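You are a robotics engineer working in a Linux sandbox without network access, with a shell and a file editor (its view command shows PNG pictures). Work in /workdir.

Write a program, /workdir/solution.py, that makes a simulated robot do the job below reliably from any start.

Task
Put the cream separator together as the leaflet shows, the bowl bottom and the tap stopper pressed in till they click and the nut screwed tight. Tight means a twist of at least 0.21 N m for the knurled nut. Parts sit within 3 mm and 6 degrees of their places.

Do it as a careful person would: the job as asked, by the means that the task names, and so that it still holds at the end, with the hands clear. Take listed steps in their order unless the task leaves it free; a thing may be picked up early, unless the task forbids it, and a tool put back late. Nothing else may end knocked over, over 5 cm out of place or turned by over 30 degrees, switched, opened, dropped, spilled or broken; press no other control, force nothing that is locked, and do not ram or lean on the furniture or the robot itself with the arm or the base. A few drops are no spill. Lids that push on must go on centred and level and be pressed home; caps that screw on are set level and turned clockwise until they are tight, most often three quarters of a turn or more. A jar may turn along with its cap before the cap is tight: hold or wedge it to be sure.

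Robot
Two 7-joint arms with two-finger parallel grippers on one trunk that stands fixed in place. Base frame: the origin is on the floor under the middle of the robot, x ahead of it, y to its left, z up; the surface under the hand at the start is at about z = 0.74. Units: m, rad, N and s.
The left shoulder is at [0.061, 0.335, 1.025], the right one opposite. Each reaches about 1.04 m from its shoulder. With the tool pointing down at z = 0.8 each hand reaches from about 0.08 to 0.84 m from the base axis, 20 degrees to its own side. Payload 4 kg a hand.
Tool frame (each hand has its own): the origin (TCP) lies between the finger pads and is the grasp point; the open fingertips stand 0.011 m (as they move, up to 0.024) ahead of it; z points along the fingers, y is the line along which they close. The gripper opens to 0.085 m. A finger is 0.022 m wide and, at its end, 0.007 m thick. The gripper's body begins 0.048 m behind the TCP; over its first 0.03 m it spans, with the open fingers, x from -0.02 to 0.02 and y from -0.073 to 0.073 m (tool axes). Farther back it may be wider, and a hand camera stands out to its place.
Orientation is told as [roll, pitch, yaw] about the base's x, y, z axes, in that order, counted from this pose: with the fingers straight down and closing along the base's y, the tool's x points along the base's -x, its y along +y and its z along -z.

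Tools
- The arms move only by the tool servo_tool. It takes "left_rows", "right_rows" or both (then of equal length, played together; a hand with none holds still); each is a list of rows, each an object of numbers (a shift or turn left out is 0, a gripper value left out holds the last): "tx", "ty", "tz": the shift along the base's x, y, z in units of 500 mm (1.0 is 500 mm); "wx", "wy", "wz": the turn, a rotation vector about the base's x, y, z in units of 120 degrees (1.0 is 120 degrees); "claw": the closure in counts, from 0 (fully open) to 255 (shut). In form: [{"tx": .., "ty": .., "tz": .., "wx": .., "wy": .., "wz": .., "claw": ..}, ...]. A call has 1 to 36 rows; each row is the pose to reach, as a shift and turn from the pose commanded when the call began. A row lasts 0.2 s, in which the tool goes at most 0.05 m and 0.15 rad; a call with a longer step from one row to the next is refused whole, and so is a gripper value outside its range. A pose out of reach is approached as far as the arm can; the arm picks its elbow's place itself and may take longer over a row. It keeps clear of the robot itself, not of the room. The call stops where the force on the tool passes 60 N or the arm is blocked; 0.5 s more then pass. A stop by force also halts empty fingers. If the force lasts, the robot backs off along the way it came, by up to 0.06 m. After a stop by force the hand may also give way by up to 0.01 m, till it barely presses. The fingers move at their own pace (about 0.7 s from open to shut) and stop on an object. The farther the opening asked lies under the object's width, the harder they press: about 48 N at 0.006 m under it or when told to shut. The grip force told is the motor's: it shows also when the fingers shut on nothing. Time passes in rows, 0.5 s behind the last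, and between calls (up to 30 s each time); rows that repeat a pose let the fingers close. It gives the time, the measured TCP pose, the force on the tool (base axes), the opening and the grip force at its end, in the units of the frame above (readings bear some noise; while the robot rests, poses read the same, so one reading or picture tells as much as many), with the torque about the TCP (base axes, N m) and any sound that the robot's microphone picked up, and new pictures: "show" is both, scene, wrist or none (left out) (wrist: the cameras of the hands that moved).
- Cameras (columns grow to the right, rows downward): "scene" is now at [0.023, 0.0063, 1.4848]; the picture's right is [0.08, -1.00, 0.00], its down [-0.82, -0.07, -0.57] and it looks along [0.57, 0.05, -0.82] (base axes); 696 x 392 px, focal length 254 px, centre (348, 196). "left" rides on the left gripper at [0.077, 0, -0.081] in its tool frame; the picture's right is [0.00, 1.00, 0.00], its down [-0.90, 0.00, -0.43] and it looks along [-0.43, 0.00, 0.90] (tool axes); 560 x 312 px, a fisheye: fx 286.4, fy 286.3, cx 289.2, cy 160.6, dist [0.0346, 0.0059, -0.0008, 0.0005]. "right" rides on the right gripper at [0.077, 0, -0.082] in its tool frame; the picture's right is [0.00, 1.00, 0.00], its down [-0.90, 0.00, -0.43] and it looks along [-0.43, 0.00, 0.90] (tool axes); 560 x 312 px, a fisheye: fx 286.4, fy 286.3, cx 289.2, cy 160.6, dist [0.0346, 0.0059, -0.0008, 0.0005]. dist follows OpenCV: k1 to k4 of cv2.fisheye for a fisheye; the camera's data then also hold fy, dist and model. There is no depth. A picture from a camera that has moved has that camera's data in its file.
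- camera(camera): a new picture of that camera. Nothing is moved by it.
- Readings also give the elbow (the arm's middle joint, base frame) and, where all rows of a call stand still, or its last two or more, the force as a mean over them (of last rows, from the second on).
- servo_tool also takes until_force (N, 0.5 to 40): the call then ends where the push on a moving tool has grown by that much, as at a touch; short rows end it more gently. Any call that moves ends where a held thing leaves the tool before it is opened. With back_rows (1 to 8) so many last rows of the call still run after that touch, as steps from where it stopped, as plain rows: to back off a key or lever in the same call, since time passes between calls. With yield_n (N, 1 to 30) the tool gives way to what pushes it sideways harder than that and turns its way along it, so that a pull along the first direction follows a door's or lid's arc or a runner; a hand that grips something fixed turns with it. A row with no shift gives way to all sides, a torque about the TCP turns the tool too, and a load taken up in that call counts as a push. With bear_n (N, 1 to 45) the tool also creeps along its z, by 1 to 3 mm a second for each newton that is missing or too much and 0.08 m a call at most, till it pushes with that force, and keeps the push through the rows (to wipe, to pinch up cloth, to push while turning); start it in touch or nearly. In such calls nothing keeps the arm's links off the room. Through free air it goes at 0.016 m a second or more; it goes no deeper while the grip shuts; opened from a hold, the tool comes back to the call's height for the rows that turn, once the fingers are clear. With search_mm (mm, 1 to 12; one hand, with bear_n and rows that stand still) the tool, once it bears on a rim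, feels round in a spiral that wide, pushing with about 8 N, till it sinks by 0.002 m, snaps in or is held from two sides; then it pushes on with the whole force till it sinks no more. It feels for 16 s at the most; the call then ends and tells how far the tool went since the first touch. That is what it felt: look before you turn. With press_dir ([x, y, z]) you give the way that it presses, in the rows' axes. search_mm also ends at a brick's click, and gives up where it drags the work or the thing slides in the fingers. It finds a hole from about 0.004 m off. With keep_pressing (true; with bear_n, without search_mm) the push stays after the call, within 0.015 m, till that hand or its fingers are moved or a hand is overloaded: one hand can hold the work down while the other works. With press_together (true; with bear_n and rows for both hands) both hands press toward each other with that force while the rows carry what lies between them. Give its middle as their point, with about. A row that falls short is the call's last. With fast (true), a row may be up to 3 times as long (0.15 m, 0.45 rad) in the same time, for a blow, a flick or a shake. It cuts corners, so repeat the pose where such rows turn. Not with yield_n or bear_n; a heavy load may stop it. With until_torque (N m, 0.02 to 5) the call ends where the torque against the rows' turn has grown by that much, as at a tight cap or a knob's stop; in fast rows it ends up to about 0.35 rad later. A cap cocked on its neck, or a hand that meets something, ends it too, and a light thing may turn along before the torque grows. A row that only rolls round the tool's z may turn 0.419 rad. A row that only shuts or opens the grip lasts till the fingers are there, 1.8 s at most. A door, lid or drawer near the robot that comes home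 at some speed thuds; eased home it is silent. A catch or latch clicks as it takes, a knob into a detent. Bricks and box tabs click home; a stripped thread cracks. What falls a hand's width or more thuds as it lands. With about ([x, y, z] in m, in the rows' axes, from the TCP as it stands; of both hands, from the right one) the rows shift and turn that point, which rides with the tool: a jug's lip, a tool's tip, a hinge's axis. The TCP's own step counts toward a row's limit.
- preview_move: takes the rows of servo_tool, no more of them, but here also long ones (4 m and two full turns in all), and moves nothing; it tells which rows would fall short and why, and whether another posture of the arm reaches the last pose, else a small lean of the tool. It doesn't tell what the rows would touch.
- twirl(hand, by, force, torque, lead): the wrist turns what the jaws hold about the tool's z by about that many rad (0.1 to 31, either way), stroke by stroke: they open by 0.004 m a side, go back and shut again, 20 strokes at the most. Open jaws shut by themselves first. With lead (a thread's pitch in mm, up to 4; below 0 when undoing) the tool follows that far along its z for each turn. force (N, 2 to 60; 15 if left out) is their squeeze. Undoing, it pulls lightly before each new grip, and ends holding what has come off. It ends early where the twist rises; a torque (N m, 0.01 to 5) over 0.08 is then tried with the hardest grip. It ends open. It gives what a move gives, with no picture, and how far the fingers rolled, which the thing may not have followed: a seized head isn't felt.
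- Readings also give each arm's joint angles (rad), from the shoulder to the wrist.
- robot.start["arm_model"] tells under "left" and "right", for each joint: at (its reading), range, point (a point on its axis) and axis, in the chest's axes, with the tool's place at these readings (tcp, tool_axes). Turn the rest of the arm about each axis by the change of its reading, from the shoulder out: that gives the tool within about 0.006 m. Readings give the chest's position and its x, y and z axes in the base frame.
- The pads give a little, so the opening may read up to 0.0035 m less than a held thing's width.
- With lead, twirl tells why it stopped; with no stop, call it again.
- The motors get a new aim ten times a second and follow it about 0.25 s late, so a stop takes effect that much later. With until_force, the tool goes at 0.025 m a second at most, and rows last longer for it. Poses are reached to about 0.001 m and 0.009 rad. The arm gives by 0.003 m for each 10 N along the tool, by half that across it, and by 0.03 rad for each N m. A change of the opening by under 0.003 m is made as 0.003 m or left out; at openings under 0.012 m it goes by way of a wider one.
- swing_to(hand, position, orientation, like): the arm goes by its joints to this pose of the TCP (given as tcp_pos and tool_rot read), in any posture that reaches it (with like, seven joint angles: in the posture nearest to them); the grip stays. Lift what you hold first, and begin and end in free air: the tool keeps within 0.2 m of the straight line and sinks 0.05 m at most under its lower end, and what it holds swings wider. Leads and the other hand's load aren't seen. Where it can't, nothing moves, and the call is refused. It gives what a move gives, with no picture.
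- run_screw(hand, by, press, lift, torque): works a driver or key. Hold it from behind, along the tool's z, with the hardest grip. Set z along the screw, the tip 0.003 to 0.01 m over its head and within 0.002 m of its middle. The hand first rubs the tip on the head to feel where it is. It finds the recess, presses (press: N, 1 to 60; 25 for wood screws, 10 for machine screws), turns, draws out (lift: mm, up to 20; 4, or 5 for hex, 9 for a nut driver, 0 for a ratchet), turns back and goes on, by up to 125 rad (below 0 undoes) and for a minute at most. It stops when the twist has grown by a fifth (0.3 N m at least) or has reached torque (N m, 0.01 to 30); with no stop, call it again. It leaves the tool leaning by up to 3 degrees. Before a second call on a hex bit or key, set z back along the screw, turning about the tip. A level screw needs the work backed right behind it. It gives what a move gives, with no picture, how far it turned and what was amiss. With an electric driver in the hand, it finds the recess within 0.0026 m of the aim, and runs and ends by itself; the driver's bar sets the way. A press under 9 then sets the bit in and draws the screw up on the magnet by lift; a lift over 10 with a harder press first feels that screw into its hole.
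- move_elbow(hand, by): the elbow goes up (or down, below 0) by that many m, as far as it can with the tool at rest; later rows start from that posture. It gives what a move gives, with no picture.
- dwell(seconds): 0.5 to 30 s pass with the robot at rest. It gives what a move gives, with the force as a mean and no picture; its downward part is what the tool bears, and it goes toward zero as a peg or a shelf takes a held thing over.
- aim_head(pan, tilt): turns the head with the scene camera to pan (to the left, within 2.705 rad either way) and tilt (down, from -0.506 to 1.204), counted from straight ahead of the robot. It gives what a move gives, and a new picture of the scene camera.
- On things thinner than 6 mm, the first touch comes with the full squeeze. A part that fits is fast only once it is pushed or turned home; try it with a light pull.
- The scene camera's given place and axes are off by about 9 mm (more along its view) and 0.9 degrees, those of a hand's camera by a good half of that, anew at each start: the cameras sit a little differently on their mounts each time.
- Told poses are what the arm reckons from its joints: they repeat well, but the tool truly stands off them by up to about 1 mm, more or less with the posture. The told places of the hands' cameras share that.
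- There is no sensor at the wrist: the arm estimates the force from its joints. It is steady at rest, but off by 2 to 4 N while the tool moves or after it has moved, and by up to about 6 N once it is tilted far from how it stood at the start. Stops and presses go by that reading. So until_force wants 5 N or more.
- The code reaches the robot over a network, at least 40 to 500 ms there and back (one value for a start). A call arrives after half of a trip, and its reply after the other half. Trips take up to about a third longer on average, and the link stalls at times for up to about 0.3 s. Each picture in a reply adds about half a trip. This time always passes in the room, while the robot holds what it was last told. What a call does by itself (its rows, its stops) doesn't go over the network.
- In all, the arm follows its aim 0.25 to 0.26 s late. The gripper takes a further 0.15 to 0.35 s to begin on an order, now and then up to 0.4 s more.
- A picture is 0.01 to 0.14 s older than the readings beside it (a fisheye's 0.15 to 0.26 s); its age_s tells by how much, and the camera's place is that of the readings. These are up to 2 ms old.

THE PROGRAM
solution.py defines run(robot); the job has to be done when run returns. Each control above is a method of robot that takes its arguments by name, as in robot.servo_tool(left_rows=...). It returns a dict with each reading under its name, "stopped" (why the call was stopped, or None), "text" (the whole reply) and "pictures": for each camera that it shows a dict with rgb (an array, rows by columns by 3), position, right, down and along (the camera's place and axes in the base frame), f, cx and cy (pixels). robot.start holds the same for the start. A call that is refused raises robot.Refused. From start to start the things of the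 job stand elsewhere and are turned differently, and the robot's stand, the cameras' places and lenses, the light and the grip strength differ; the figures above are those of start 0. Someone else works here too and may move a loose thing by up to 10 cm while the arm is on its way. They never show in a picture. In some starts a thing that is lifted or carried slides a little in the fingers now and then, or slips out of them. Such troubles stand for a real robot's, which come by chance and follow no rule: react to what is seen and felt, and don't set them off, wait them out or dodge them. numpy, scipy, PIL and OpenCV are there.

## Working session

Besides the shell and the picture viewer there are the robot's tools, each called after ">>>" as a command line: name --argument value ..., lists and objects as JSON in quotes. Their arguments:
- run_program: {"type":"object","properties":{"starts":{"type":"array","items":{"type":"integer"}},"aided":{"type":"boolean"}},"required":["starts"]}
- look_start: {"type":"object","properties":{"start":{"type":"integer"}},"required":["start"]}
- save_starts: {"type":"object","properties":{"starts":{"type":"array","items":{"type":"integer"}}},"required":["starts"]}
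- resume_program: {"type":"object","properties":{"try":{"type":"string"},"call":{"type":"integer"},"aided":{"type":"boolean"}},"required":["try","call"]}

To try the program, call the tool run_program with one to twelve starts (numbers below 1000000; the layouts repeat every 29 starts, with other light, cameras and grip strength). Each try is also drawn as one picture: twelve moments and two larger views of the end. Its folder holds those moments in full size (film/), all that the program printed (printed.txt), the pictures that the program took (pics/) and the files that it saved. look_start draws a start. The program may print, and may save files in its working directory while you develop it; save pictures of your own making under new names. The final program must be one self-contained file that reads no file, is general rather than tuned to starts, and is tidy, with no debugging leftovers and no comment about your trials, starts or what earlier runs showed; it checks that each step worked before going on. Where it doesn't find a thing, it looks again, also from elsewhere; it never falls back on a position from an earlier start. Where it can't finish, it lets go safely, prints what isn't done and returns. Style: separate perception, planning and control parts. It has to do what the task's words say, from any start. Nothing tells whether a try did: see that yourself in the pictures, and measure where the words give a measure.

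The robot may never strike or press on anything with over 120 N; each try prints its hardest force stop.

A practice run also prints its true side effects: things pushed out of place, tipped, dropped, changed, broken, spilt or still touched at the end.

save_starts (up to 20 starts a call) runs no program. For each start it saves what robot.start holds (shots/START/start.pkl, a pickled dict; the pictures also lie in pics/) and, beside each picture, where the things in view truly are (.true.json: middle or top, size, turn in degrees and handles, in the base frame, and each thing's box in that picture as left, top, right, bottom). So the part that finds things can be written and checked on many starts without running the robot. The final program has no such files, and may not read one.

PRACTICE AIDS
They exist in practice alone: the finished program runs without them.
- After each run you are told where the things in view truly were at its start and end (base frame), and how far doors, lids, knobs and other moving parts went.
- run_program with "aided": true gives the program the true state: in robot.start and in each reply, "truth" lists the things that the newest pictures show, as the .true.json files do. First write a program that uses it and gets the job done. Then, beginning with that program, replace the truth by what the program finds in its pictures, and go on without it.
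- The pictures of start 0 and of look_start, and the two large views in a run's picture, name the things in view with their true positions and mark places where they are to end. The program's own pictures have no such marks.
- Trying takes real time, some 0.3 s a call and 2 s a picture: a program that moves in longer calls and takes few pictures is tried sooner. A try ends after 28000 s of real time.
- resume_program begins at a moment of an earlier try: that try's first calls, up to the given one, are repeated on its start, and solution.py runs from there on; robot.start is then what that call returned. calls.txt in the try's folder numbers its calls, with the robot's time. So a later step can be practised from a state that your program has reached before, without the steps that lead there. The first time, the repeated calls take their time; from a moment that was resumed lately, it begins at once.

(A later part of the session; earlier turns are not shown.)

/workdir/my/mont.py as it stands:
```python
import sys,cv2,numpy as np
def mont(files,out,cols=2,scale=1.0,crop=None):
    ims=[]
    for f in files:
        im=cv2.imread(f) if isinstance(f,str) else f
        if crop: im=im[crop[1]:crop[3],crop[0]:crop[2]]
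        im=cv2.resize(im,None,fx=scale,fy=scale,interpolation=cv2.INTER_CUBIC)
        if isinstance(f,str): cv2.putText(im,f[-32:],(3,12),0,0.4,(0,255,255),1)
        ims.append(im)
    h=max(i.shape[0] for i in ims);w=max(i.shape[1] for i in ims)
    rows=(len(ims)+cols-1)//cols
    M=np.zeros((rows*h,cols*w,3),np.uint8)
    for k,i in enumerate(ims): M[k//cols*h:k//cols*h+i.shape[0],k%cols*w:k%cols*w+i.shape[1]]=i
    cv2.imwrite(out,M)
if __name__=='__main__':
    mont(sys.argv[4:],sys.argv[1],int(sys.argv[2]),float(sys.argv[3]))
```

```bash
cd /workdir; cat > my/truth.py <<'E'
import json,glob,collections
def things(s):
    d={}
    for f in glob.glob(f'/workdir/shots/{s}/pics/*.true.json'):
        for t in json.load(open(f))['things']:
            d[(t['name'],tuple(t['centre']))]=t
    return list(d.values())
if __name__=='__main__':
    by=collections.defaultdict(list)
    for s in range(29):
        for t in things(s): by[t['name']].append((s,t))
    for n,l in by.items():
        print(n,len(l),l[0][1]['size'], set(tuple(t['size']) for s,t in l))
        if n in('cone disc','necked disc'): continue
        print('  '+' | '.join(f"{s}:{t['centre'][0]:.2f},{t['centre'][1]:.2f},{t['centre'][2]:.3f} y{t['yaw']:.0f} t{t['tilt']}" for s,t in l))
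E
python3 my/truth.py
```

```text
rubber ring 29 [0.072, 0.072, 0.005] {(0.072, 0.072, 0.005)}
  0:0.55,-0.40,0.762 y-91 t0 | 1:0.72,-0.49,0.762 y-90 t0 | 2:0.52,-0.28,0.762 y-90 t0 | 3:0.67,-0.39,0.762 y-90 t0 | 4:0.62,-0.42,0.762 y-86 t0 | 5:0.51,-0.45,0.762 y-92 t0 | 6:0.56,-0.47,0.762 y-89 t0 | 7:0.56,-0.40,0.762 y-96 t0 | 8:0.52,-0.34,0.762 y-90 t0 | 9:0.61,-0.36,0.762 y-88 t0 | 10:0.53,-0.45,0.762 y-81 t0 | 11:0.59,-0.36,0.762 y-87 t0 | 12:0.67,-0.35,0.762 y-88 t0 | 13:0.57,-0.48,0.762 y-90 t0 | 14:0.65,-0.36,0.762 y-91 t0 | 15:0.60,-0.38,0.762 y-92 t0 | 16:0.57,-0.28,0.762 y-90 t0 | 17:0.58,-0.46,0.762 y-89 t0 | 18:0.62,-0.34,0.762 y-88 t0 | 19:0.57,-0.34,0.762 y-90 t0 | 20:0.57,-0.32,0.762 y-98 t0 | 21:0.62,-0.43,0.762 y-90 t0 | 22:0.52,-0.34,0.762 y-90 t0 | 23:0.61,-0.36,0.762 y-90 t0 | 24:0.67,-0.28,0.762 y-90 t0 | 25:0.62,-0.28,0.762 y-88 t0 | 26:0.62,-0.41,0.762 y-85 t0 | 27:0.51,-0.35,0.762 y-91 t0 | 28:0.57,-0.35,0.762 y-100 t0
milk distributor 29 [0.054, 0.054, 0.05] {(0.054, 0.054, 0.05)}
  0:0.69,0.10,0.765 y-69 t0 | 1:0.84,-0.08,0.765 y3 t0 | 2:0.65,-0.03,0.765 y91 t0 | 3:0.89,-0.03,0.765 y171 t0 | 4:0.73,0.05,0.765 y-112 t0 | 5:0.66,-0.13,0.765 y-93 t0 | 6:0.48,-0.04,0.771 y-13 t14 | 7:0.74,-0.01,0.765 y92 t0 | 8:0.69,-0.29,0.765 y-92 t0 | 9:0.73,-0.12,0.771 y134 t16 | 10:0.66,-0.16,0.765 y62 t0 | 11:0.69,-0.04,0.765 y31 t0 | 12:0.63,-0.07,0.765 y80 t0 | 13:0.71,-0.05,0.765 y-23 t0 | 14:0.82,-0.39,0.765 y-77 t0 | 15:0.69,-0.48,0.765 y19 t0 | 16:0.62,-0.06,0.773 y-76 t21 | 17:0.69,-0.21,0.770 y79 t12 | 18:0.77,-0.39,0.765 y81 t0 | 19:0.58,-0.15,0.775 y57 t0 | 20:0.56,-0.45,0.765 y-66 t0 | 21:0.54,-0.57,0.765 y-140 t0 | 22:0.68,0.05,0.765 y174 t0 | 23:0.77,-0.08,0.765 y-27 t0 | 24:0.51,0.01,0.765 y157 t0 | 25:0.71,-0.06,0.775 y-171 t0 | 26:0.80,-0.07,0.765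 y1 t0 | 27:0.53,-0.08,0.765 y-73 t0 | 28:0.66,-0.01,0.774 y163 t24
cone disc 174 [0.056, 0.056, 0.016] {(0.056, 0.056, 0.016)}
necked disc 29 [0.056, 0.056, 0.028] {(0.056, 0.056, 0.028)}
bowl hood 29 [0.072, 0.072, 0.062] {(0.072, 0.072, 0.062)}
  0:0.71,-0.31,0.777 y7 t11 | 1:0.79,-0.20,0.771 y-142 t0 | 2:0.62,-0.40,0.771 y124 t0 | 3:0.81,-0.45,0.776 y109 t8 | 4:0.78,-0.11,0.771 y117 t0 | 5:0.47,-0.16,0.777 y154 t11 | 6:0.76,-0.06,0.771 y75 t0 | 7:0.72,-0.25,0.778 y-29 t13 | 8:0.62,-0.18,0.781 y131 t0 | 9:0.71,-0.29,0.781 y7 t0 | 10:0.37,-0.13,0.771 y-119 t0 | 11:0.70,-0.29,0.781 y-27 t0 | 12:0.78,-0.27,0.781 y104 t0 | 13:0.71,-0.27,0.777 y-44 t10 | 14:0.74,-0.27,0.781 y-91 t0 | 15:0.62,-0.20,0.781 y-7 t0 | 16:0.72,-0.32,0.776 y93 t9 | 17:0.68,-0.45,0.781 y-89 t0 | 18:0.70,-0.25,0.781 y-88 t0 | 19:0.65,-0.47,0.771 y-161 t0 | 20:0.71,-0.13,0.778 y154 t14 | 21:0.63,-0.22,0.781 y102 t0 | 22:0.62,-0.21,0.781 y-85 t0 | 23:0.77,-0.25,0.776 y-127 t10 | 24:0.74,-0.42,0.771 y-91 t0 | 25:0.70,-0.18,0.781 y-88 t0 | 26:0.70,-0.31,0.781 y-85 t0 | 27:0.67,-0.27,0.777 y151 t11 | 28:0.72,-0.38,0.777 y-11 t11
skim milk spout 29 [0.186, 0.117, 0.068] {(0.186, 0.117, 0.068)}
  0:0.85,0.10,0.774 y170 t0 | 1:0.73,0.12,0.774 y-178 t0 | 2:0.65,0.24,0.774 y150 t0 | 3:0.88,0.10,0.774 y-160 t0 | 4:0.76,0.18,0.774 y173 t0 | 5:0.61,0.14,0.774 y-104 t0 | 6:0.74,0.12,0.774 y-178 t0 | 7:0.79,0.14,0.774 y-161 t0 | 8:0.72,0.17,0.774 y-141 t0 | 9:0.62,0.23,0.774 y-80 t0 | 10:0.71,0.02,0.774 y-110 t0 | 11:0.80,0.14,0.774 y-124 t0 | 12:0.89,0.10,0.774 y-139 t0 | 13:0.72,0.07,0.774 y-175 t0 | 14:0.85,0.18,0.774 y103 t0 | 15:0.78,0.20,0.774 y106 t0 | 16:0.75,0.15,0.774 y99 t0 | 17:0.75,0.10,0.774 y-178 t0 | 18:0.72,0.20,0.774 y-6 t0 | 19:0.73,0.10,0.774 y59 t0 | 20:0.67,0.22,0.774 y176 t0 | 21:0.79,0.09,0.774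 y-5 t0 | 22:0.68,0.22,0.774 y134 t0 | 23:0.81,0.20,0.774 y-172 t0 | 24:0.86,0.10,0.774 y99 t0 | 25:0.81,0.24,0.774 y-149 t0 | 26:0.75,0.17,0.774 y-172 t0 | 27:0.76,0.20,0.774 y-166 t0 | 28:0.79,0.16,0.774 y140 t0
cream spout 29 [0.132, 0.159, 0.036] {(0.132, 0.159, 0.036)}
  0:0.49,0.17,0.758 y177 t0 | 1:0.51,0.15,0.758 y50 t0 | 2:0.38,0.23,0.758 y101 t0 | 3:0.56,0.16,0.758 y87 t0 | 4:0.48,0.17,0.758 y145 t0 | 5:0.40,0.12,0.758 y21 t0 | 6:0.46,0.14,0.758 y18 t0 | 7:0.44,0.13,0.758 y-132 t0 | 8:0.37,0.32,0.758 y-81 t0 | 9:0.42,0.27,0.758 y-74 t0 | 10:0.48,0.14,0.758 y-10 t0 | 11:0.45,0.24,0.758 y81 t0 | 12:0.52,0.21,0.758 y-92 t0 | 13:0.47,0.13,0.758 y-2 t0 | 14:0.55,0.25,0.758 y-33 t0 | 15:0.49,0.18,0.758 y-28 t0 | 16:0.50,0.28,0.758 y-36 t0 | 17:0.45,0.10,0.758 y26 t0 | 18:0.46,0.18,0.758 y7 t0 | 19:0.41,0.21,0.758 y125 t0 | 20:0.45,0.23,0.758 y17 t0 | 21:0.49,-0.03,0.758 y45 t0 | 22:0.37,0.19,0.758 y-109 t0 | 23:0.53,0.24,0.758 y-171 t0 | 24:0.47,0.25,0.758 y4 t0 | 25:0.49,0.28,0.758 y26 t0 | 26:0.43,0.20,0.758 y-101 t0 | 27:0.37,0.20,0.758 y-53 t0 | 28:0.46,0.24,0.758 y-148 t0
float chamber 29 [0.117, 0.117, 0.04] {(0.117, 0.117, 0.04)}
  0:0.43,0.33,0.760 y94 t0 | 1:0.53,0.35,0.760 y-100 t0 | 2:0.35,0.41,0.760 y19 t0 | 3:0.52,0.43,0.760 y22 t0 | 4:0.55,0.39,0.760 y91 t0 | 5:0.35,0.30,0.760 y-92 t0 | 6:0.36,0.34,0.760 y-116 t0 | 7:0.38,0.36,0.760 y158 t0 | 8:0.37,0.52,0.760 y-2 t0 | 9:0.40,0.47,0.760 y161 t0 | 10:0.39,0.45,0.760 y-151 t0 | 11:0.47,0.54,0.760 y-18 t0 | 12:0.52,0.41,0.760 y163 t0 | 13:0.46,0.36,0.760 y91 t0 | 14:0.58,0.53,0.760 y35 t0 | 15:0.47,0.37,0.760 y70 t0 | 16:0.51,0.49,0.760 y-115 t0 | 17:0.43,0.32,0.760 y160 t0 | 18:0.52,0.41,0.760 y-117 t0 | 19:0.50,0.42,0.760 y-34 t0 | 20:0.46,0.48,0.760 y105 t0 | 21:0.50,0.34,0.760 y158 t0 | 22:0.41,0.54,0.760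 y85 t0 | 23:0.57,0.50,0.760 y97 t0 | 24:0.54,0.45,0.760 y135 t0 | 25:0.53,0.47,0.760 y-24 t0 | 26:0.50,0.42,0.760 y-107 t0 | 27:0.37,0.41,0.760 y116 t0 | 28:0.44,0.45,0.760 y-78 t0
milk tank 29 [0.176, 0.176, 0.092] {(0.176, 0.176, 0.092)}
  0:0.66,0.47,0.786 y3 t0 | 1:0.77,0.34,0.786 y153 t0 | 2:0.56,0.51,0.786 y-10 t0 | 3:0.76,0.40,0.786 y151 t0 | 4:0.75,0.37,0.786 y169 t0 | 5:0.63,0.35,0.786 y89 t0 | 6:0.60,0.37,0.786 y-120 t0 | 7:0.60,0.42,0.786 y-139 t0 | 8:0.59,0.44,0.786 y7 t0 | 9:0.65,0.48,0.786 y-174 t0 | 10:0.59,0.37,0.786 y9 t0 | 11:0.67,0.46,0.786 y-94 t0 | 12:0.76,0.41,0.786 y21 t0 | 13:0.74,0.29,0.786 y-118 t0 | 14:0.88,0.44,0.786 y-37 t0 | 15:0.69,0.45,0.786 y-171 t0 | 16:0.74,0.39,0.786 y71 t0 | 17:0.66,0.38,0.786 y107 t0 | 18:0.79,0.42,0.786 y9 t0 | 19:0.76,0.40,0.786 y92 t0 | 20:0.68,0.46,0.786 y48 t0 | 21:0.83,0.32,0.786 y159 t0 | 22:0.60,0.44,0.786 y0 t0 | 23:0.78,0.41,0.786 y-91 t0 | 24:0.91,0.48,0.786 y123 t0 | 25:0.72,0.47,0.786 y-83 t0 | 26:0.83,0.40,0.786 y130 t0 | 27:0.60,0.43,0.786 y106 t0 | 28:0.73,0.41,0.786 y-123 t0
milk float 28 [0.05, 0.05, 0.025] {(0.05, 0.05, 0.025)}
  0:0.72,-0.13,0.752 y-86 t0 | 1:0.65,-0.20,0.752 y173 t0 | 2:0.65,0.07,0.752 y-43 t0 | 3:0.48,-0.11,0.752 y166 t0 | 4:0.47,-0.06,0.752 y140 t0 | 5:0.40,-0.04,0.752 y174 t0 | 6:0.38,-0.17,0.752 y-15 t0 | 7:0.62,0.16,0.752 y50 t0 | 8:0.35,0.08,0.752 y87 t0 | 9:0.43,-0.06,0.752 y-114 t0 | 10:0.48,-0.16,0.752 y27 t0 | 11:0.42,0.08,0.752 y95 t0 | 12:0.48,0.05,0.752 y-12 t0 | 13:0.38,-0.17,0.752 y163 t0 | 15:0.46,-0.05,0.752 y133 t0 | 16:0.40,0.09,0.752 y7 t0 | 17:0.40,-0.08,0.752 y115 t0 | 18:0.51,-0.07,0.752 y177 t0 | 19:0.51,-0.05,0.752 y-17 t0 | 20:0.41,0.07,0.752 y-119 t0 | 21:0.72,-0.07,0.752 y-24 t0 | 22:0.68,-0.05,0.752 y-150 t0 | 23:0.75,0.07,0.752 y-83 t0 | 24:0.50,0.11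,0.752 y141 t0 | 25:0.79,0.07,0.752 y129 t0 | 26:0.74,0.04,0.752 y0 t0 | 27:0.35,0.05,0.752 y111 t0 | 28:0.44,0.07,0.752 y45 t0
bowl bottom 29 [0.074, 0.074, 0.09] {(0.074, 0.074, 0.09)}
  0:0.41,-0.06,0.762 y-150 t111 | 1:0.50,-0.07,0.762 y180 t111 | 2:0.53,-0.06,0.766 y90 t118 | 3:0.61,-0.12,0.762 y-99 t111 | 4:0.82,-0.50,0.761 y-7 t111 | 5:0.68,-0.02,0.762 y61 t111 | 6:0.49,-0.13,0.762 y166 t111 | 7:0.51,-0.12,0.767 y-64 t119 | 8:0.47,-0.07,0.768 y-89 t117 | 9:0.65,-0.13,0.766 y60 t118 | 10:0.71,-0.22,0.762 y-30 t111 | 11:0.57,-0.12,0.766 y107 t118 | 12:0.50,-0.05,0.762 y174 t111 | 13:0.56,-0.57,0.762 y6 t111 | 14:0.55,0.03,0.762 y44 t111 | 15:0.72,-0.06,0.762 y81 t111 | 16:0.47,-0.01,0.762 y-179 t111 | 17:0.70,-0.07,0.762 y63 t111 | 18:0.82,-0.02,0.762 y-88 t111 | 19:0.78,-0.33,0.762 y0 t111 | 20:0.73,0.03,0.762 y-136 t111 | 21:0.74,-0.24,0.767 y-172 t104 | 22:0.62,-0.41,0.767 y91 t104 | 23:0.58,-0.13,0.767 y152 t104 | 24:0.47,-0.36,0.762 y163 t111 | 25:0.48,-0.41,0.762 y-149 t111 | 26:0.55,-0.14,0.762 y-137 t111 | 27:0.63,-0.09,0.761 y-74 t111 | 28:0.70,-0.17,0.767 y-8 t104
knurled nut 1 [0.032, 0.032, 0.013] {(0.032, 0.032, 0.013)}
  14:0.70,0.17,0.746 y-81 t0
```

```bash
cd /workdir; cat > my/lib0.py <<'E'
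import numpy as np, cv2, time, os, sys, pickle
from scipy.spatial.transform import Rotation as Rot
R0=np.diag([-1.,1.,-1.])
def rpy2R(r): return Rot.from_euler('xyz',r).as_matrix()@R0
def R2rpy(R): return Rot.from_matrix(R@R0).as_euler('xyz')
class Arm:
    def __init__(s,robot,hand,st):
        s.robot=robot;s.hand=hand;s.st=st
    @property
    def p(s): return np.array(s.st['r'][s.hand+'_tcp_pos'],float)
    @property
    def R(s): return rpy2R(s.st['r'][s.hand+'_tool_rot'])
    def rows(s,p,R,claw=None,step=0.045,astep=0.14):
        d=np.array(p)-s.p; w=Rot.from_matrix(R@s.R.T).as_rotvec()
        n=int(max(1,np.ceil(np.linalg.norm(d)/step),np.ceil(np.linalg.norm(w)/astep)))
        rows=[]
        for i in range(1,n+1):
            a=d*i/n/0.5;b=w*i/n/np.radians(120)
            r=dict(tx=a[0],ty=a[1],tz=a[2],wx=b[0],wy=b[1],wz=b[2])
            r={k:float(v) for k,v in r.items()}
            if claw is not None: r['claw']=claw
            rows.append(r)
        return rows
    def go(s,p,R=None,claw=None,step=0.045,**kw):
        if R is None:R=s.R
        rows=s.rows(p,R,claw,step)[:36]
        r=s.robot.servo_tool(**{s.hand+'_rows':rows},**kw)
        s.st['r']=r
        print(s.hand,'go',np.round(p,4),'->',r[s.hand+'_tcp_pos'],r[s.hand+'_tool_rot'],'F',r[s.hand+'_force'],'gap',r[s.hand+'_finger_gap'],'t',r['time'],r['stopped'])
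        return r
E
cat my/lib0.py > solution.py; cat >> solution.py <<'E'
def run(robot):
    print(os.getcwd(), os.listdir('.'), os.path.exists('/workdir/my/lib0.py'), os.cpu_count(), sys.version)
    print([a for a in dir(robot) if not a.startswith('_')])
    st={'r':robot.start}
    print(robot.start.get('truth'))
    L=Arm(robot,'left',st);Rr=Arm(robot,'right',st)
    L.go([0.45,0.45,1.1])
    Rp=rpy2R([0,-0.8,0])
    r=Rr.go([0.62,-0.27,0.98],Rp,show='both')
    print(r['text']); print({k:type(v) for k,v in r.items()})
    for z,x in((1.0,0.80),(0.92,0.775),(0.845,0.75)):
        ys=(-0.14,-0.27,-0.41)
        for y in ys:
            Rr.go([x+(-0.27-y)*0.08,y,z],Rp,show='wrist')
    Rr.go([0.6,-0.27,1.0],Rp)
    Rr.go([0.5,-0.27,1.1],R0,show='both')
E
```

```text
(no output)
```

>>> run_program --starts '[0]' --aided true

```text
start 0: the program ran to its end; ended at 27 s after 13 calls; force stops 0; side effects: none; picture: runs/004_start0/film.png
truly, at the start (base frame, m): rubber ring middle [0.552, -0.4, 0.762], turned -91.0 degrees; milk distributor middle [0.695, 0.097, 0.765], turned -69.0 degrees; cone disc middle [0.38, -0.216, 0.77], turned -91.0 degrees; cone disc middle [0.378, -0.306, 0.77], turned -91.0 degrees; cone disc middle [0.376, -0.396, 0.77], turned -91.0 degrees; cone disc middle [0.468, -0.218, 0.77], turned -91.0 degrees; cone disc middle [0.466, -0.308, 0.77], turned -91.0 degrees; cone disc middle [0.464, -0.398, 0.77], turned -91.0 degrees; necked disc middle [0.554, -0.31, 0.776], turned -91.0 degrees; bowl hood middle [0.706, -0.307, 0.777], turned 7.0 degrees; skim milk spout middle [0.847, 0.098, 0.774], turned 170.0 degrees; cream spout middle [0.486, 0.167, 0.758], turned 177.0 degrees; float chamber middle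 [0.43, 0.329, 0.76], turned 94.0 degrees; milk tank middle [0.66, 0.465, 0.786], turned 3.0 degrees; milk float middle [0.72, -0.131, 0.752], turned -86.0 degrees; bowl bottom middle [0.412, -0.06, 0.762], turned -150.0 degrees
truly, at the end (base frame, m): rubber ring middle [0.552, -0.4, 0.762], turned -91.0 degrees; milk distributor middle [0.695, 0.097, 0.765], turned -69.0 degrees; cone disc middle [0.38, -0.216, 0.77], turned -91.0 degrees; cone disc middle [0.378, -0.306, 0.77], turned -91.0 degrees; cone disc middle [0.376, -0.396, 0.77], turned -91.0 degrees; cone disc middle [0.468, -0.218, 0.77], turned -91.0 degrees; cone disc middle [0.466, -0.308, 0.77], turned -91.0 degrees; cone disc middle [0.464, -0.398, 0.77], turned -91.0 degrees; necked disc middle [0.554, -0.31, 0.776], turned -91.0 degrees; bowl hood middle [0.706, -0.307, 0.777], turned 7.0 degrees; skim milk spout middle [0.847, 0.098, 0.774], turned 170.0 degrees; cream spout middle [0.486, 0.167, 0.758], turned 177.0 degrees; float chamber middle [0.43, 0.329, 0.76], turned 94.0 degrees; milk tank middle [0.66, 0.465, 0.786], turned 3.0 degrees; milk float middle [0.72, -0.131, 0.752], turned -86.0 degrees; bowl bottom middle [0.412, -0.06, 0.762], turned -150.0 degrees
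38, 0.239, -1.63]
right_elbow: [0.1778, -0.202, 1.408]
right joints allow a turn about the tool's z of: [2.793, -4.887]
chest position: [0.0001, -0.0001, 1.0247]
chest axes: [[1.0, 0.0, 0.0], [0.0, 1.0, 0.0], [0.0, 0.0, 1.0]]
head pan, tilt: [0.08, 0.962]
{'stopped': <class 'NoneType'>, 'text': <class 'str'>, 'time': <class 'float'>, 'left_tcp_pos': <class 'list'>, 'left_tool_rot': <class 'list'>, 'left_force': <class 'list'>, 'left_ft_torque': <class 'list'>, 'left_finger_gap': <class 'float'>, 'left_grasp_force': <class 'float'>, 'left_joint angles': <class 'list'>, 'left_elbow': <class 'list'>, 'right_tcp_pos': <class 'list'>, 'right_tool_rot': <class 'list'>, 'right_force': <class 'list'>, 'right_ft_torque': <class 'list'>, 'right_finger_gap': <class 'float'>, 'right_grasp_force': <class 'float'>, 'right_joint angles': <class 'list'>, 'right_elbow': <class 'list'>, "right joints allow a turn about the tool's z of": <class 'list'>, 'chest position': <class 'list'>, 'chest axes': <class 'list'>, 'head pan, tilt': <class 'list'>, 'truth': <class 'list'>, 'pictures': <class 'dict'>}
right go [ 0.7896 -0.14    1.    ] -> [0.7894, -0.139, 1.0009] [0.0, -0.799, -0.004] F [-3.1, -1.7, 0.4] gap 0.0851 t 7.7 None
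right go [ 0.8  -0.27  1.  ] -> [0.8, -0.2693, 0.9999] [0.002, -0.803, 0.005] F [-2.7, -1.9, 0.0] gap 0.0851 t 8.9 None
right go [ 0.8112 -0.41    1.    ] -> [0.8117, -0.4101, 0.9997] [0.001, -0.803, 0.007] F [-1.5, -0.6, -0.5] gap 0.0851 t 10.3 None
right go [ 0.7646 -0.14    0.92  ] -> [0.7638, -0.1421, 0.9198] [0.0, -0.801, -0.01] F [-3.6, -1.3, 0.8] gap 0.0851 t 13.2 None
right go [ 0.775 -0.27   0.92 ] -> [0.775, -0.2687, 0.9208] [-0.002, -0.801, 0.004] F [-2.4, -1.1, 1.6] gap 0.0851 t 14.4 None
right go [ 0.7862 -0.41    0.92  ] -> [0.7864, -0.4094, 0.9193] [-0.005, -0.801, 0.004] F [-2.2, -1.1, 0.3] gap 0.0851 t 16.6 None
right go [ 0.7396 -0.14    0.845 ] -> [0.7396, -0.1392, 0.8456] [-0.005, -0.794, 0.002] F [-2.5, -1.9, 0.7] gap 0.0851 t 18.7 None
right go [ 0.75  -0.27   0.845] -> [0.7504, -0.2706, 0.8449] [0.005, -0.803, -0.001] F [-3.1, -0.8, 1.4] gap 0.0851 t 19.9 None
right go [ 0.7612 -0.41    0.845 ] -> [0.7602, -0.4104, 0.8441] [0.003, -0.801, -0.002] F [-4.1, -1.4, 1.6] gap 0.0851 t 21.5 None
right go [ 0.6  -0.27  1.  ] -> [0.6012, -0.2707, 1.001] [0.002, -0.799, -0.002] F [-2.6, -2.2, 0.8] gap 0.0851 t 24.2 None
right go [ 0.5  -0.27  1.1 ] -> [0.499, -0.2702, 1.1] [-0.003, -0.002, -0.007] F [0.5, -1.7, -1.1] gap 0.0851 t 26.9 None
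```

```bash
cd /workdir; ls runs/004_start0 runs/004_start0/pics; head -c 2500 runs/004_start0/printed.txt; cat runs/004_start0/calls.txt; python3 -c "
import sys,glob;sys.path.insert(0,'my')
from mont import *
f=sorted(glob.glob('runs/004_start0/pics/*right.png'))
print(f)
mont([cv2.imread(x)[::-1,::-1] for x in f[1:11]],'my/a.png',3,1.15)
"
```

```text
runs/004_start0:
calls.txt
film
film.png
pics
printed.txt
solution.py

runs/004_start0/pics:
000_left.json
000_left.png
000_right.json
000_right.png
000_scene.json
000_scene.png
002_right.json
002_right.png
002_scene.json
002_scene.png
003_right.json
003_right.png
004_right.json
004_right.png
005_right.json
005_right.png
006_right.json
006_right.png
008_right.json
008_right.png
009_right.json
009_right.png
010_right.json
010_right.png
012_right.json
012_right.png
013_right.json
013_right.png
016_right.json
016_right.png
016_scene.json
016_scene.png
/workdir/runs/004_start0 ['.link', 'solution.py', 'printed.txt', 'pics'] True 2 3.13.15 (main, Aug  5 2026, 12:25:43) [GCC 15.3.0]
['Refused', 'start']
[{'name': 'rubber ring', 'centre': [0.552, -0.4, 0.762], 'size': [0.072, 0.072, 0.005], 'yaw': -91.0, 'tilt': 0, 'foot_top_z': [0.76, 0.765]}, {'name': 'milk distributor', 'centre': [0.695, 0.097, 0.765], 'size': [0.054, 0.054, 0.05], 'yaw': -69.0, 'tilt': 0, 'foot_top_z': [0.74, 0.79]}, {'name': 'cone disc', 'centre': [0.38, -0.216, 0.77], 'size': [0.056, 0.056, 0.016], 'yaw': -91.0, 'tilt': 0, 'foot_top_z': [0.761, 0.778]}, {'name': 'cone disc', 'centre': [0.378, -0.306, 0.77], 'size': [0.056, 0.056, 0.016], 'yaw': -91.0, 'tilt': 0, 'foot_top_z': [0.761, 0.778]}, {'name': 'cone disc', 'centre': [0.376, -0.396, 0.77], 'size': [0.056, 0.056, 0.016], 'yaw': -91.0, 'tilt': 0, 'foot_top_z': [0.761, 0.778]}, {'name': 'cone disc',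 'centre': [0.468, -0.218, 0.77], 'size': [0.056, 0.056, 0.016], 'yaw': -91.0, 'tilt': 0, 'foot_top_z': [0.761, 0.778]}, {'name': 'cone disc', 'centre': [0.466, -0.308, 0.77], 'size': [0.056, 0.056, 0.016], 'yaw': -91.0, 'tilt': 0, 'foot_top_z': [0.761, 0.778]}, {'name': 'cone disc', 'centre': [0.464, -0.398, 0.77], 'size': [0.056, 0.056, 0.016], 'yaw': -91.0, 'tilt': 0, 'foot_top_z': [0.761, 0.778]}, {'name': 'necked disc', 'centre': [0.554, -0.31, 0.776], 'size': [0.056, 0.056, 0.028], 'yaw': -91.0, 'tilt': 0, 'foot_top_z': [0.761, 0.79]}, {'name': 'bowl hood', 'centre': [0.706, -0.307, 0.777], 'size': [0.072, 0.072, 0.062], 'yaw': 7.0, 'tilt': 11, 'foot_top_z': [0.739, 0.815]}, {'name': 'skim milk spout', 'centre': [0.847, 0.098, 0.774], 'size': [0.186, 0.117, 0.068], 'yaw': 170.0, 'tilt': 0, 'foot_top_z': [0.74, 0.808]}, {'name': 'cream spout', 'centre': [0.486, 0.167, 0.758], 'size': [0.132, 0.159, 0.036], 'yaw': 177.0, 'tilt': 0, 'foot_top_z': [0.74, 0.776]}, {'name': 'float chamber', 'centre': [0.43, 0.329, 0.76], 'size': [0.117, 0.117, 0.04], 'yaw': 94.0, 'tilt': 0, 'foot_top_z': [0.74, 0.78]}, {'name': 'milk tank', 'centre': [0.66, 0.465, 0.786], 'size': [0.176, 0.176, 0.092], 'yaw': 3.0, 'tilt': 0, 'foot_top_z': [0.74, 0.832]}, {'name': 'milk float', 'centre': [0.72, -0.131, 0.752], 'size': [0.05, 0.05, 0.025], 'yaw': -86.0, 'tilt': 0, 'foot_top_z': [0.74, 0.765]}, {'name': 'bowl bottom', 'centre': [0.412, -0.06, 0.762], 'size': [0.074, 0.074, 0.09], 'yaw': -150.0, 'tilt': 111, 'foot_top_z': [0.697, 0.827]}]
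left go [0.45 0.45 1.1 ] -> [0.4493, 0.4507, 1.1015] [-0.003, -0.003,1 2.6 s servo_tool
2 5.7 s servo_tool
3 7.7 s servo_tool
4 8.9 s servo_tool
5 10.3 s servo_tool
6 13.2 s servo_tool
7 14.4 s servo_tool
8 16.6 s servo_tool
9 18.7 s servo_tool
10 19.9 s servo_tool
11 21.5 s servo_tool
12 24.2 s servo_tool
13 26.9 s servo_tool
['runs/004_start0/pics/000_right.png', 'runs/004_start0/pics/002_right.png', 'runs/004_start0/pics/003_right.png', 'runs/004_start0/pics/004_right.png', 'runs/004_start0/pics/005_right.png', 'runs/004_start0/pics/006_right.png', 'runs/004_start0/pics/008_right.png', 'runs/004_start0/pics/009_right.png', 'runs/004_start0/pics/010_right.png', 'runs/004_start0/pics/012_right.png', 'runs/004_start0/pics/013_right.png', 'runs/004_start0/pics/016_right.png']
```

View /workdir/my/a.png

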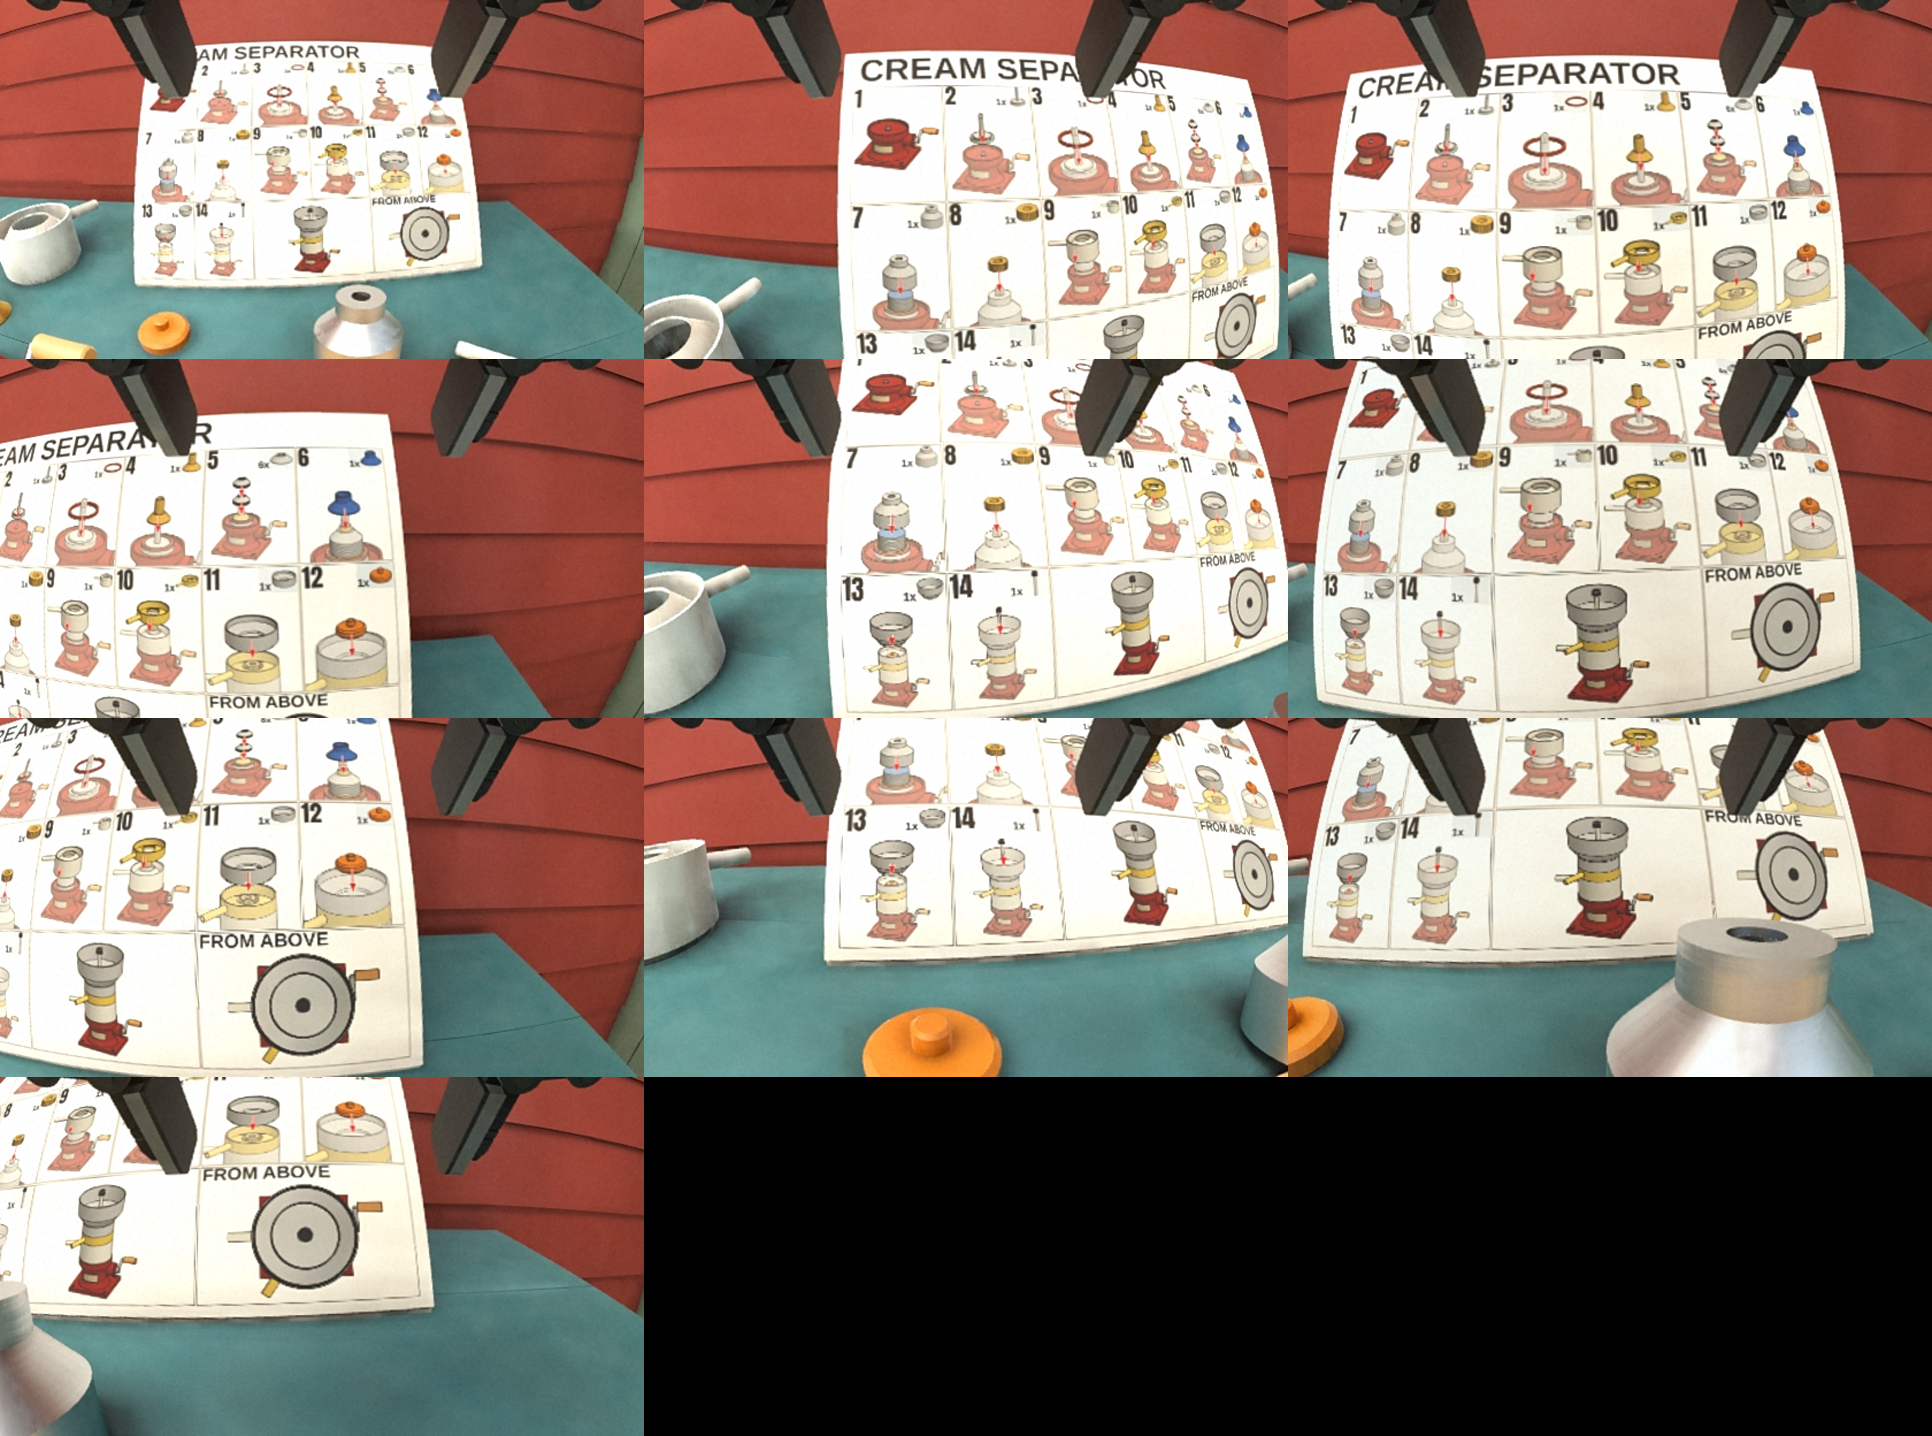

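View /workdir/runs/004_start0/film.png

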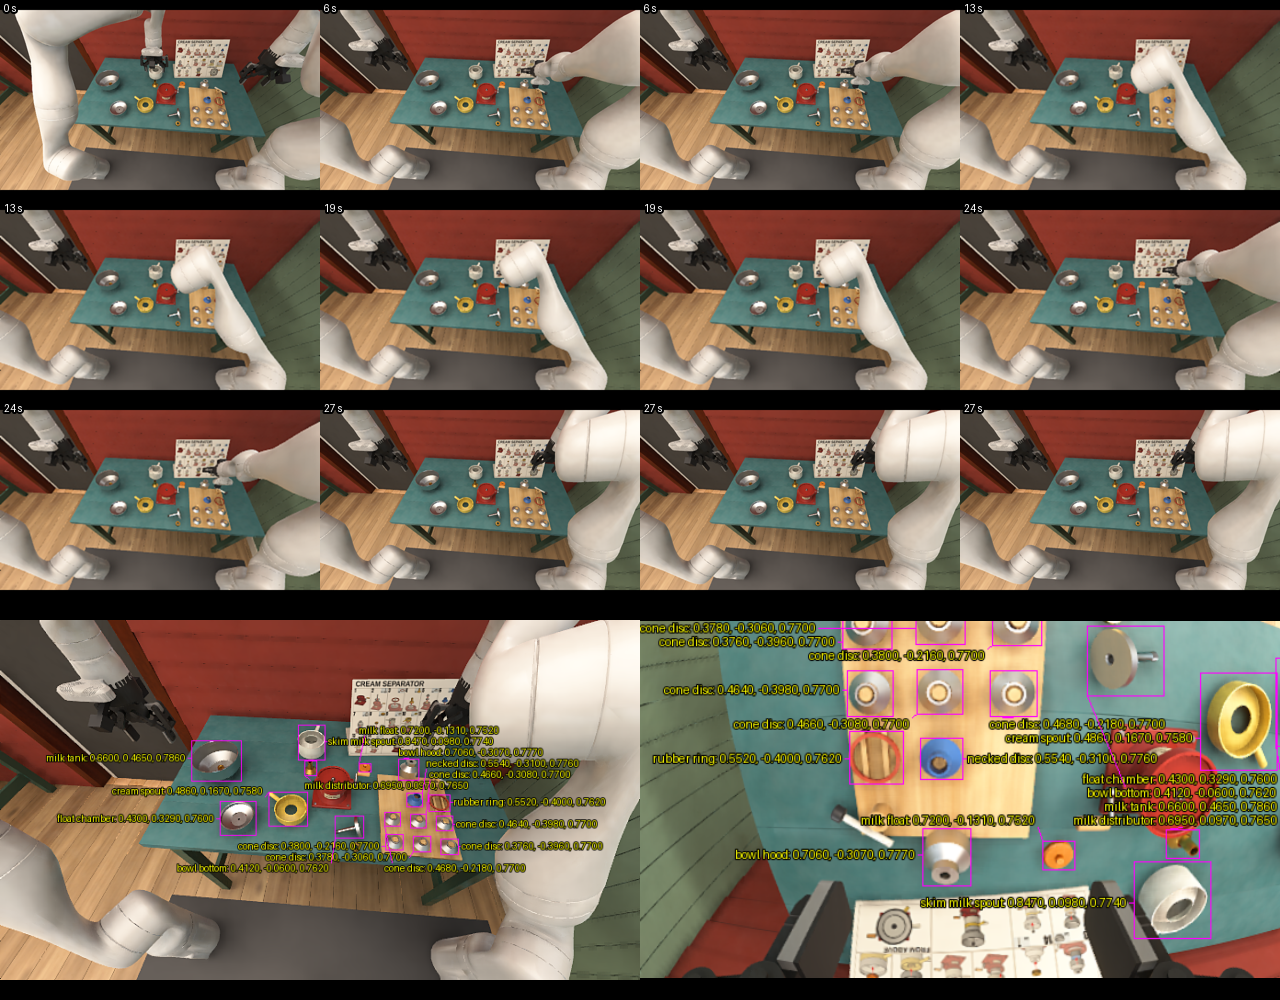

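```bash
cd /workdir; cat > my/cam.py <<'E'
import numpy as np, cv2, json
class Cam:
    def __init__(s,d,img=None):
        s.p=np.array(d['position'],float); s.M=np.array([d['right'],d['down'],d['along']],float)
        u,_,v=np.linalg.svd(s.M); s.M=u@v
        s.f=d['f'];s.fy=d.get('fy',d['f']);s.cx=d['cx'];s.cy=d['cy'];s.k=d.get('dist');s.img=img
    @staticmethod
    def load(png):
        return Cam(json.load(open(png[:-4]+'.json')),cv2.imread(png))
    def proj(s,P):
        q=(np.asarray(P,float)-s.p)@s.M.T
        if s.k is None: a=q[...,0]/q[...,2];b=q[...,1]/q[...,2]
        else:
            r=np.hypot(q[...,0],q[...,1])+1e-12;t=np.arctan2(r,q[...,2]);t2=t*t;k=s.k
            td=t*(1+t2*(k[0]+t2*(k[1]+t2*(k[2]+t2*k[3]))));a=q[...,0]*td/r;b=q[...,1]*td/r
        return np.stack([s.cx+s.f*a,s.cy+s.fy*b],-1)
    def ray(s,uv):
        uv=np.asarray(uv,float);a=(uv[...,0]-s.cx)/s.f;b=(uv[...,1]-s.cy)/s.fy
        if s.k is None: q=np.stack([a,b,np.ones_like(a)],-1)
        else:
            td=np.hypot(a,b)+1e-12;t=td.copy();k=s.k
            for _ in range(8):
                t2=t*t;t=td/(1+t2*(k[0]+t2*(k[1]+t2*(k[2]+t2*k[3]))))
            q=np.stack([a/td*np.sin(t),b/td*np.sin(t),np.cos(t)],-1)
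        q=q@s.M;return q/np.linalg.norm(q,axis=-1,keepdims=True)
    def hit(s,uv,z):
        d=s.ray(uv);return s.p+d*((z-s.p[2])/d[...,2])[...,None]
    def plane(s,o,ex,ey,w,h,res):
        u,v=np.meshgrid((np.arange(int(w/res))+.5)*res-w/2,(np.arange(int(h/res))+.5)*res-h/2)
        P=np.array(o)+u[...,None]*np.array(ex)+v[...,None]*np.array(ey)
        m=s.proj(P).astype(np.float32)
        return cv2.remap(s.img,m[...,0],m[...,1],cv2.INTER_CUBIC)
def tri(cams,uvs):
    A=np.zeros((3,3));b=np.zeros(3)
    for c,uv in zip(cams,uvs):
        d=c.ray(uv);Q=np.eye(3)-np.outer(d,d);A+=Q;b+=Q@c.p
    return np.linalg.solve(A,b)
E
python3 -c "
import sys,glob;sys.path.insert(0,'my')
from mont import *
from cam import *
ims=[]
n=np.array([-0.955,-0.078,0.287]);ex=np.array([0.081,-0.997,0]);ey=np.cross(ex,n);ey*=-np.sign(ey[2])
def v(f,y,z,w,h):
    c=Cam.load('runs/004_start0/pics/%s_right.png'%f)
    o=np.array([0.814,-0.272,0.74])+ex*y-ey*z
    return c.plane(o,ex,ey,w,h,0.00022)
ims=[v('010',0.11,0.055,0.2,0.1),v('008',-0.11,0.055,0.2,0.1),v('008',-0.11,0.14,0.2,0.1),v('010',0.11,0.14,0.2,0.1),v('003',-0.11,0.22,0.2,0.1),v('005',0.11,0.22,0.2,0.1)]
mont(ims,'my/a.png',2,1)
import json
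sys.path.insert(0,'my')
mont(['shots/%d/pics/000_scene.png'%i for i in range(20,29)],'my/c.png',3,1.3,(110,20,590,310))
"
```

```text
(no output)
```

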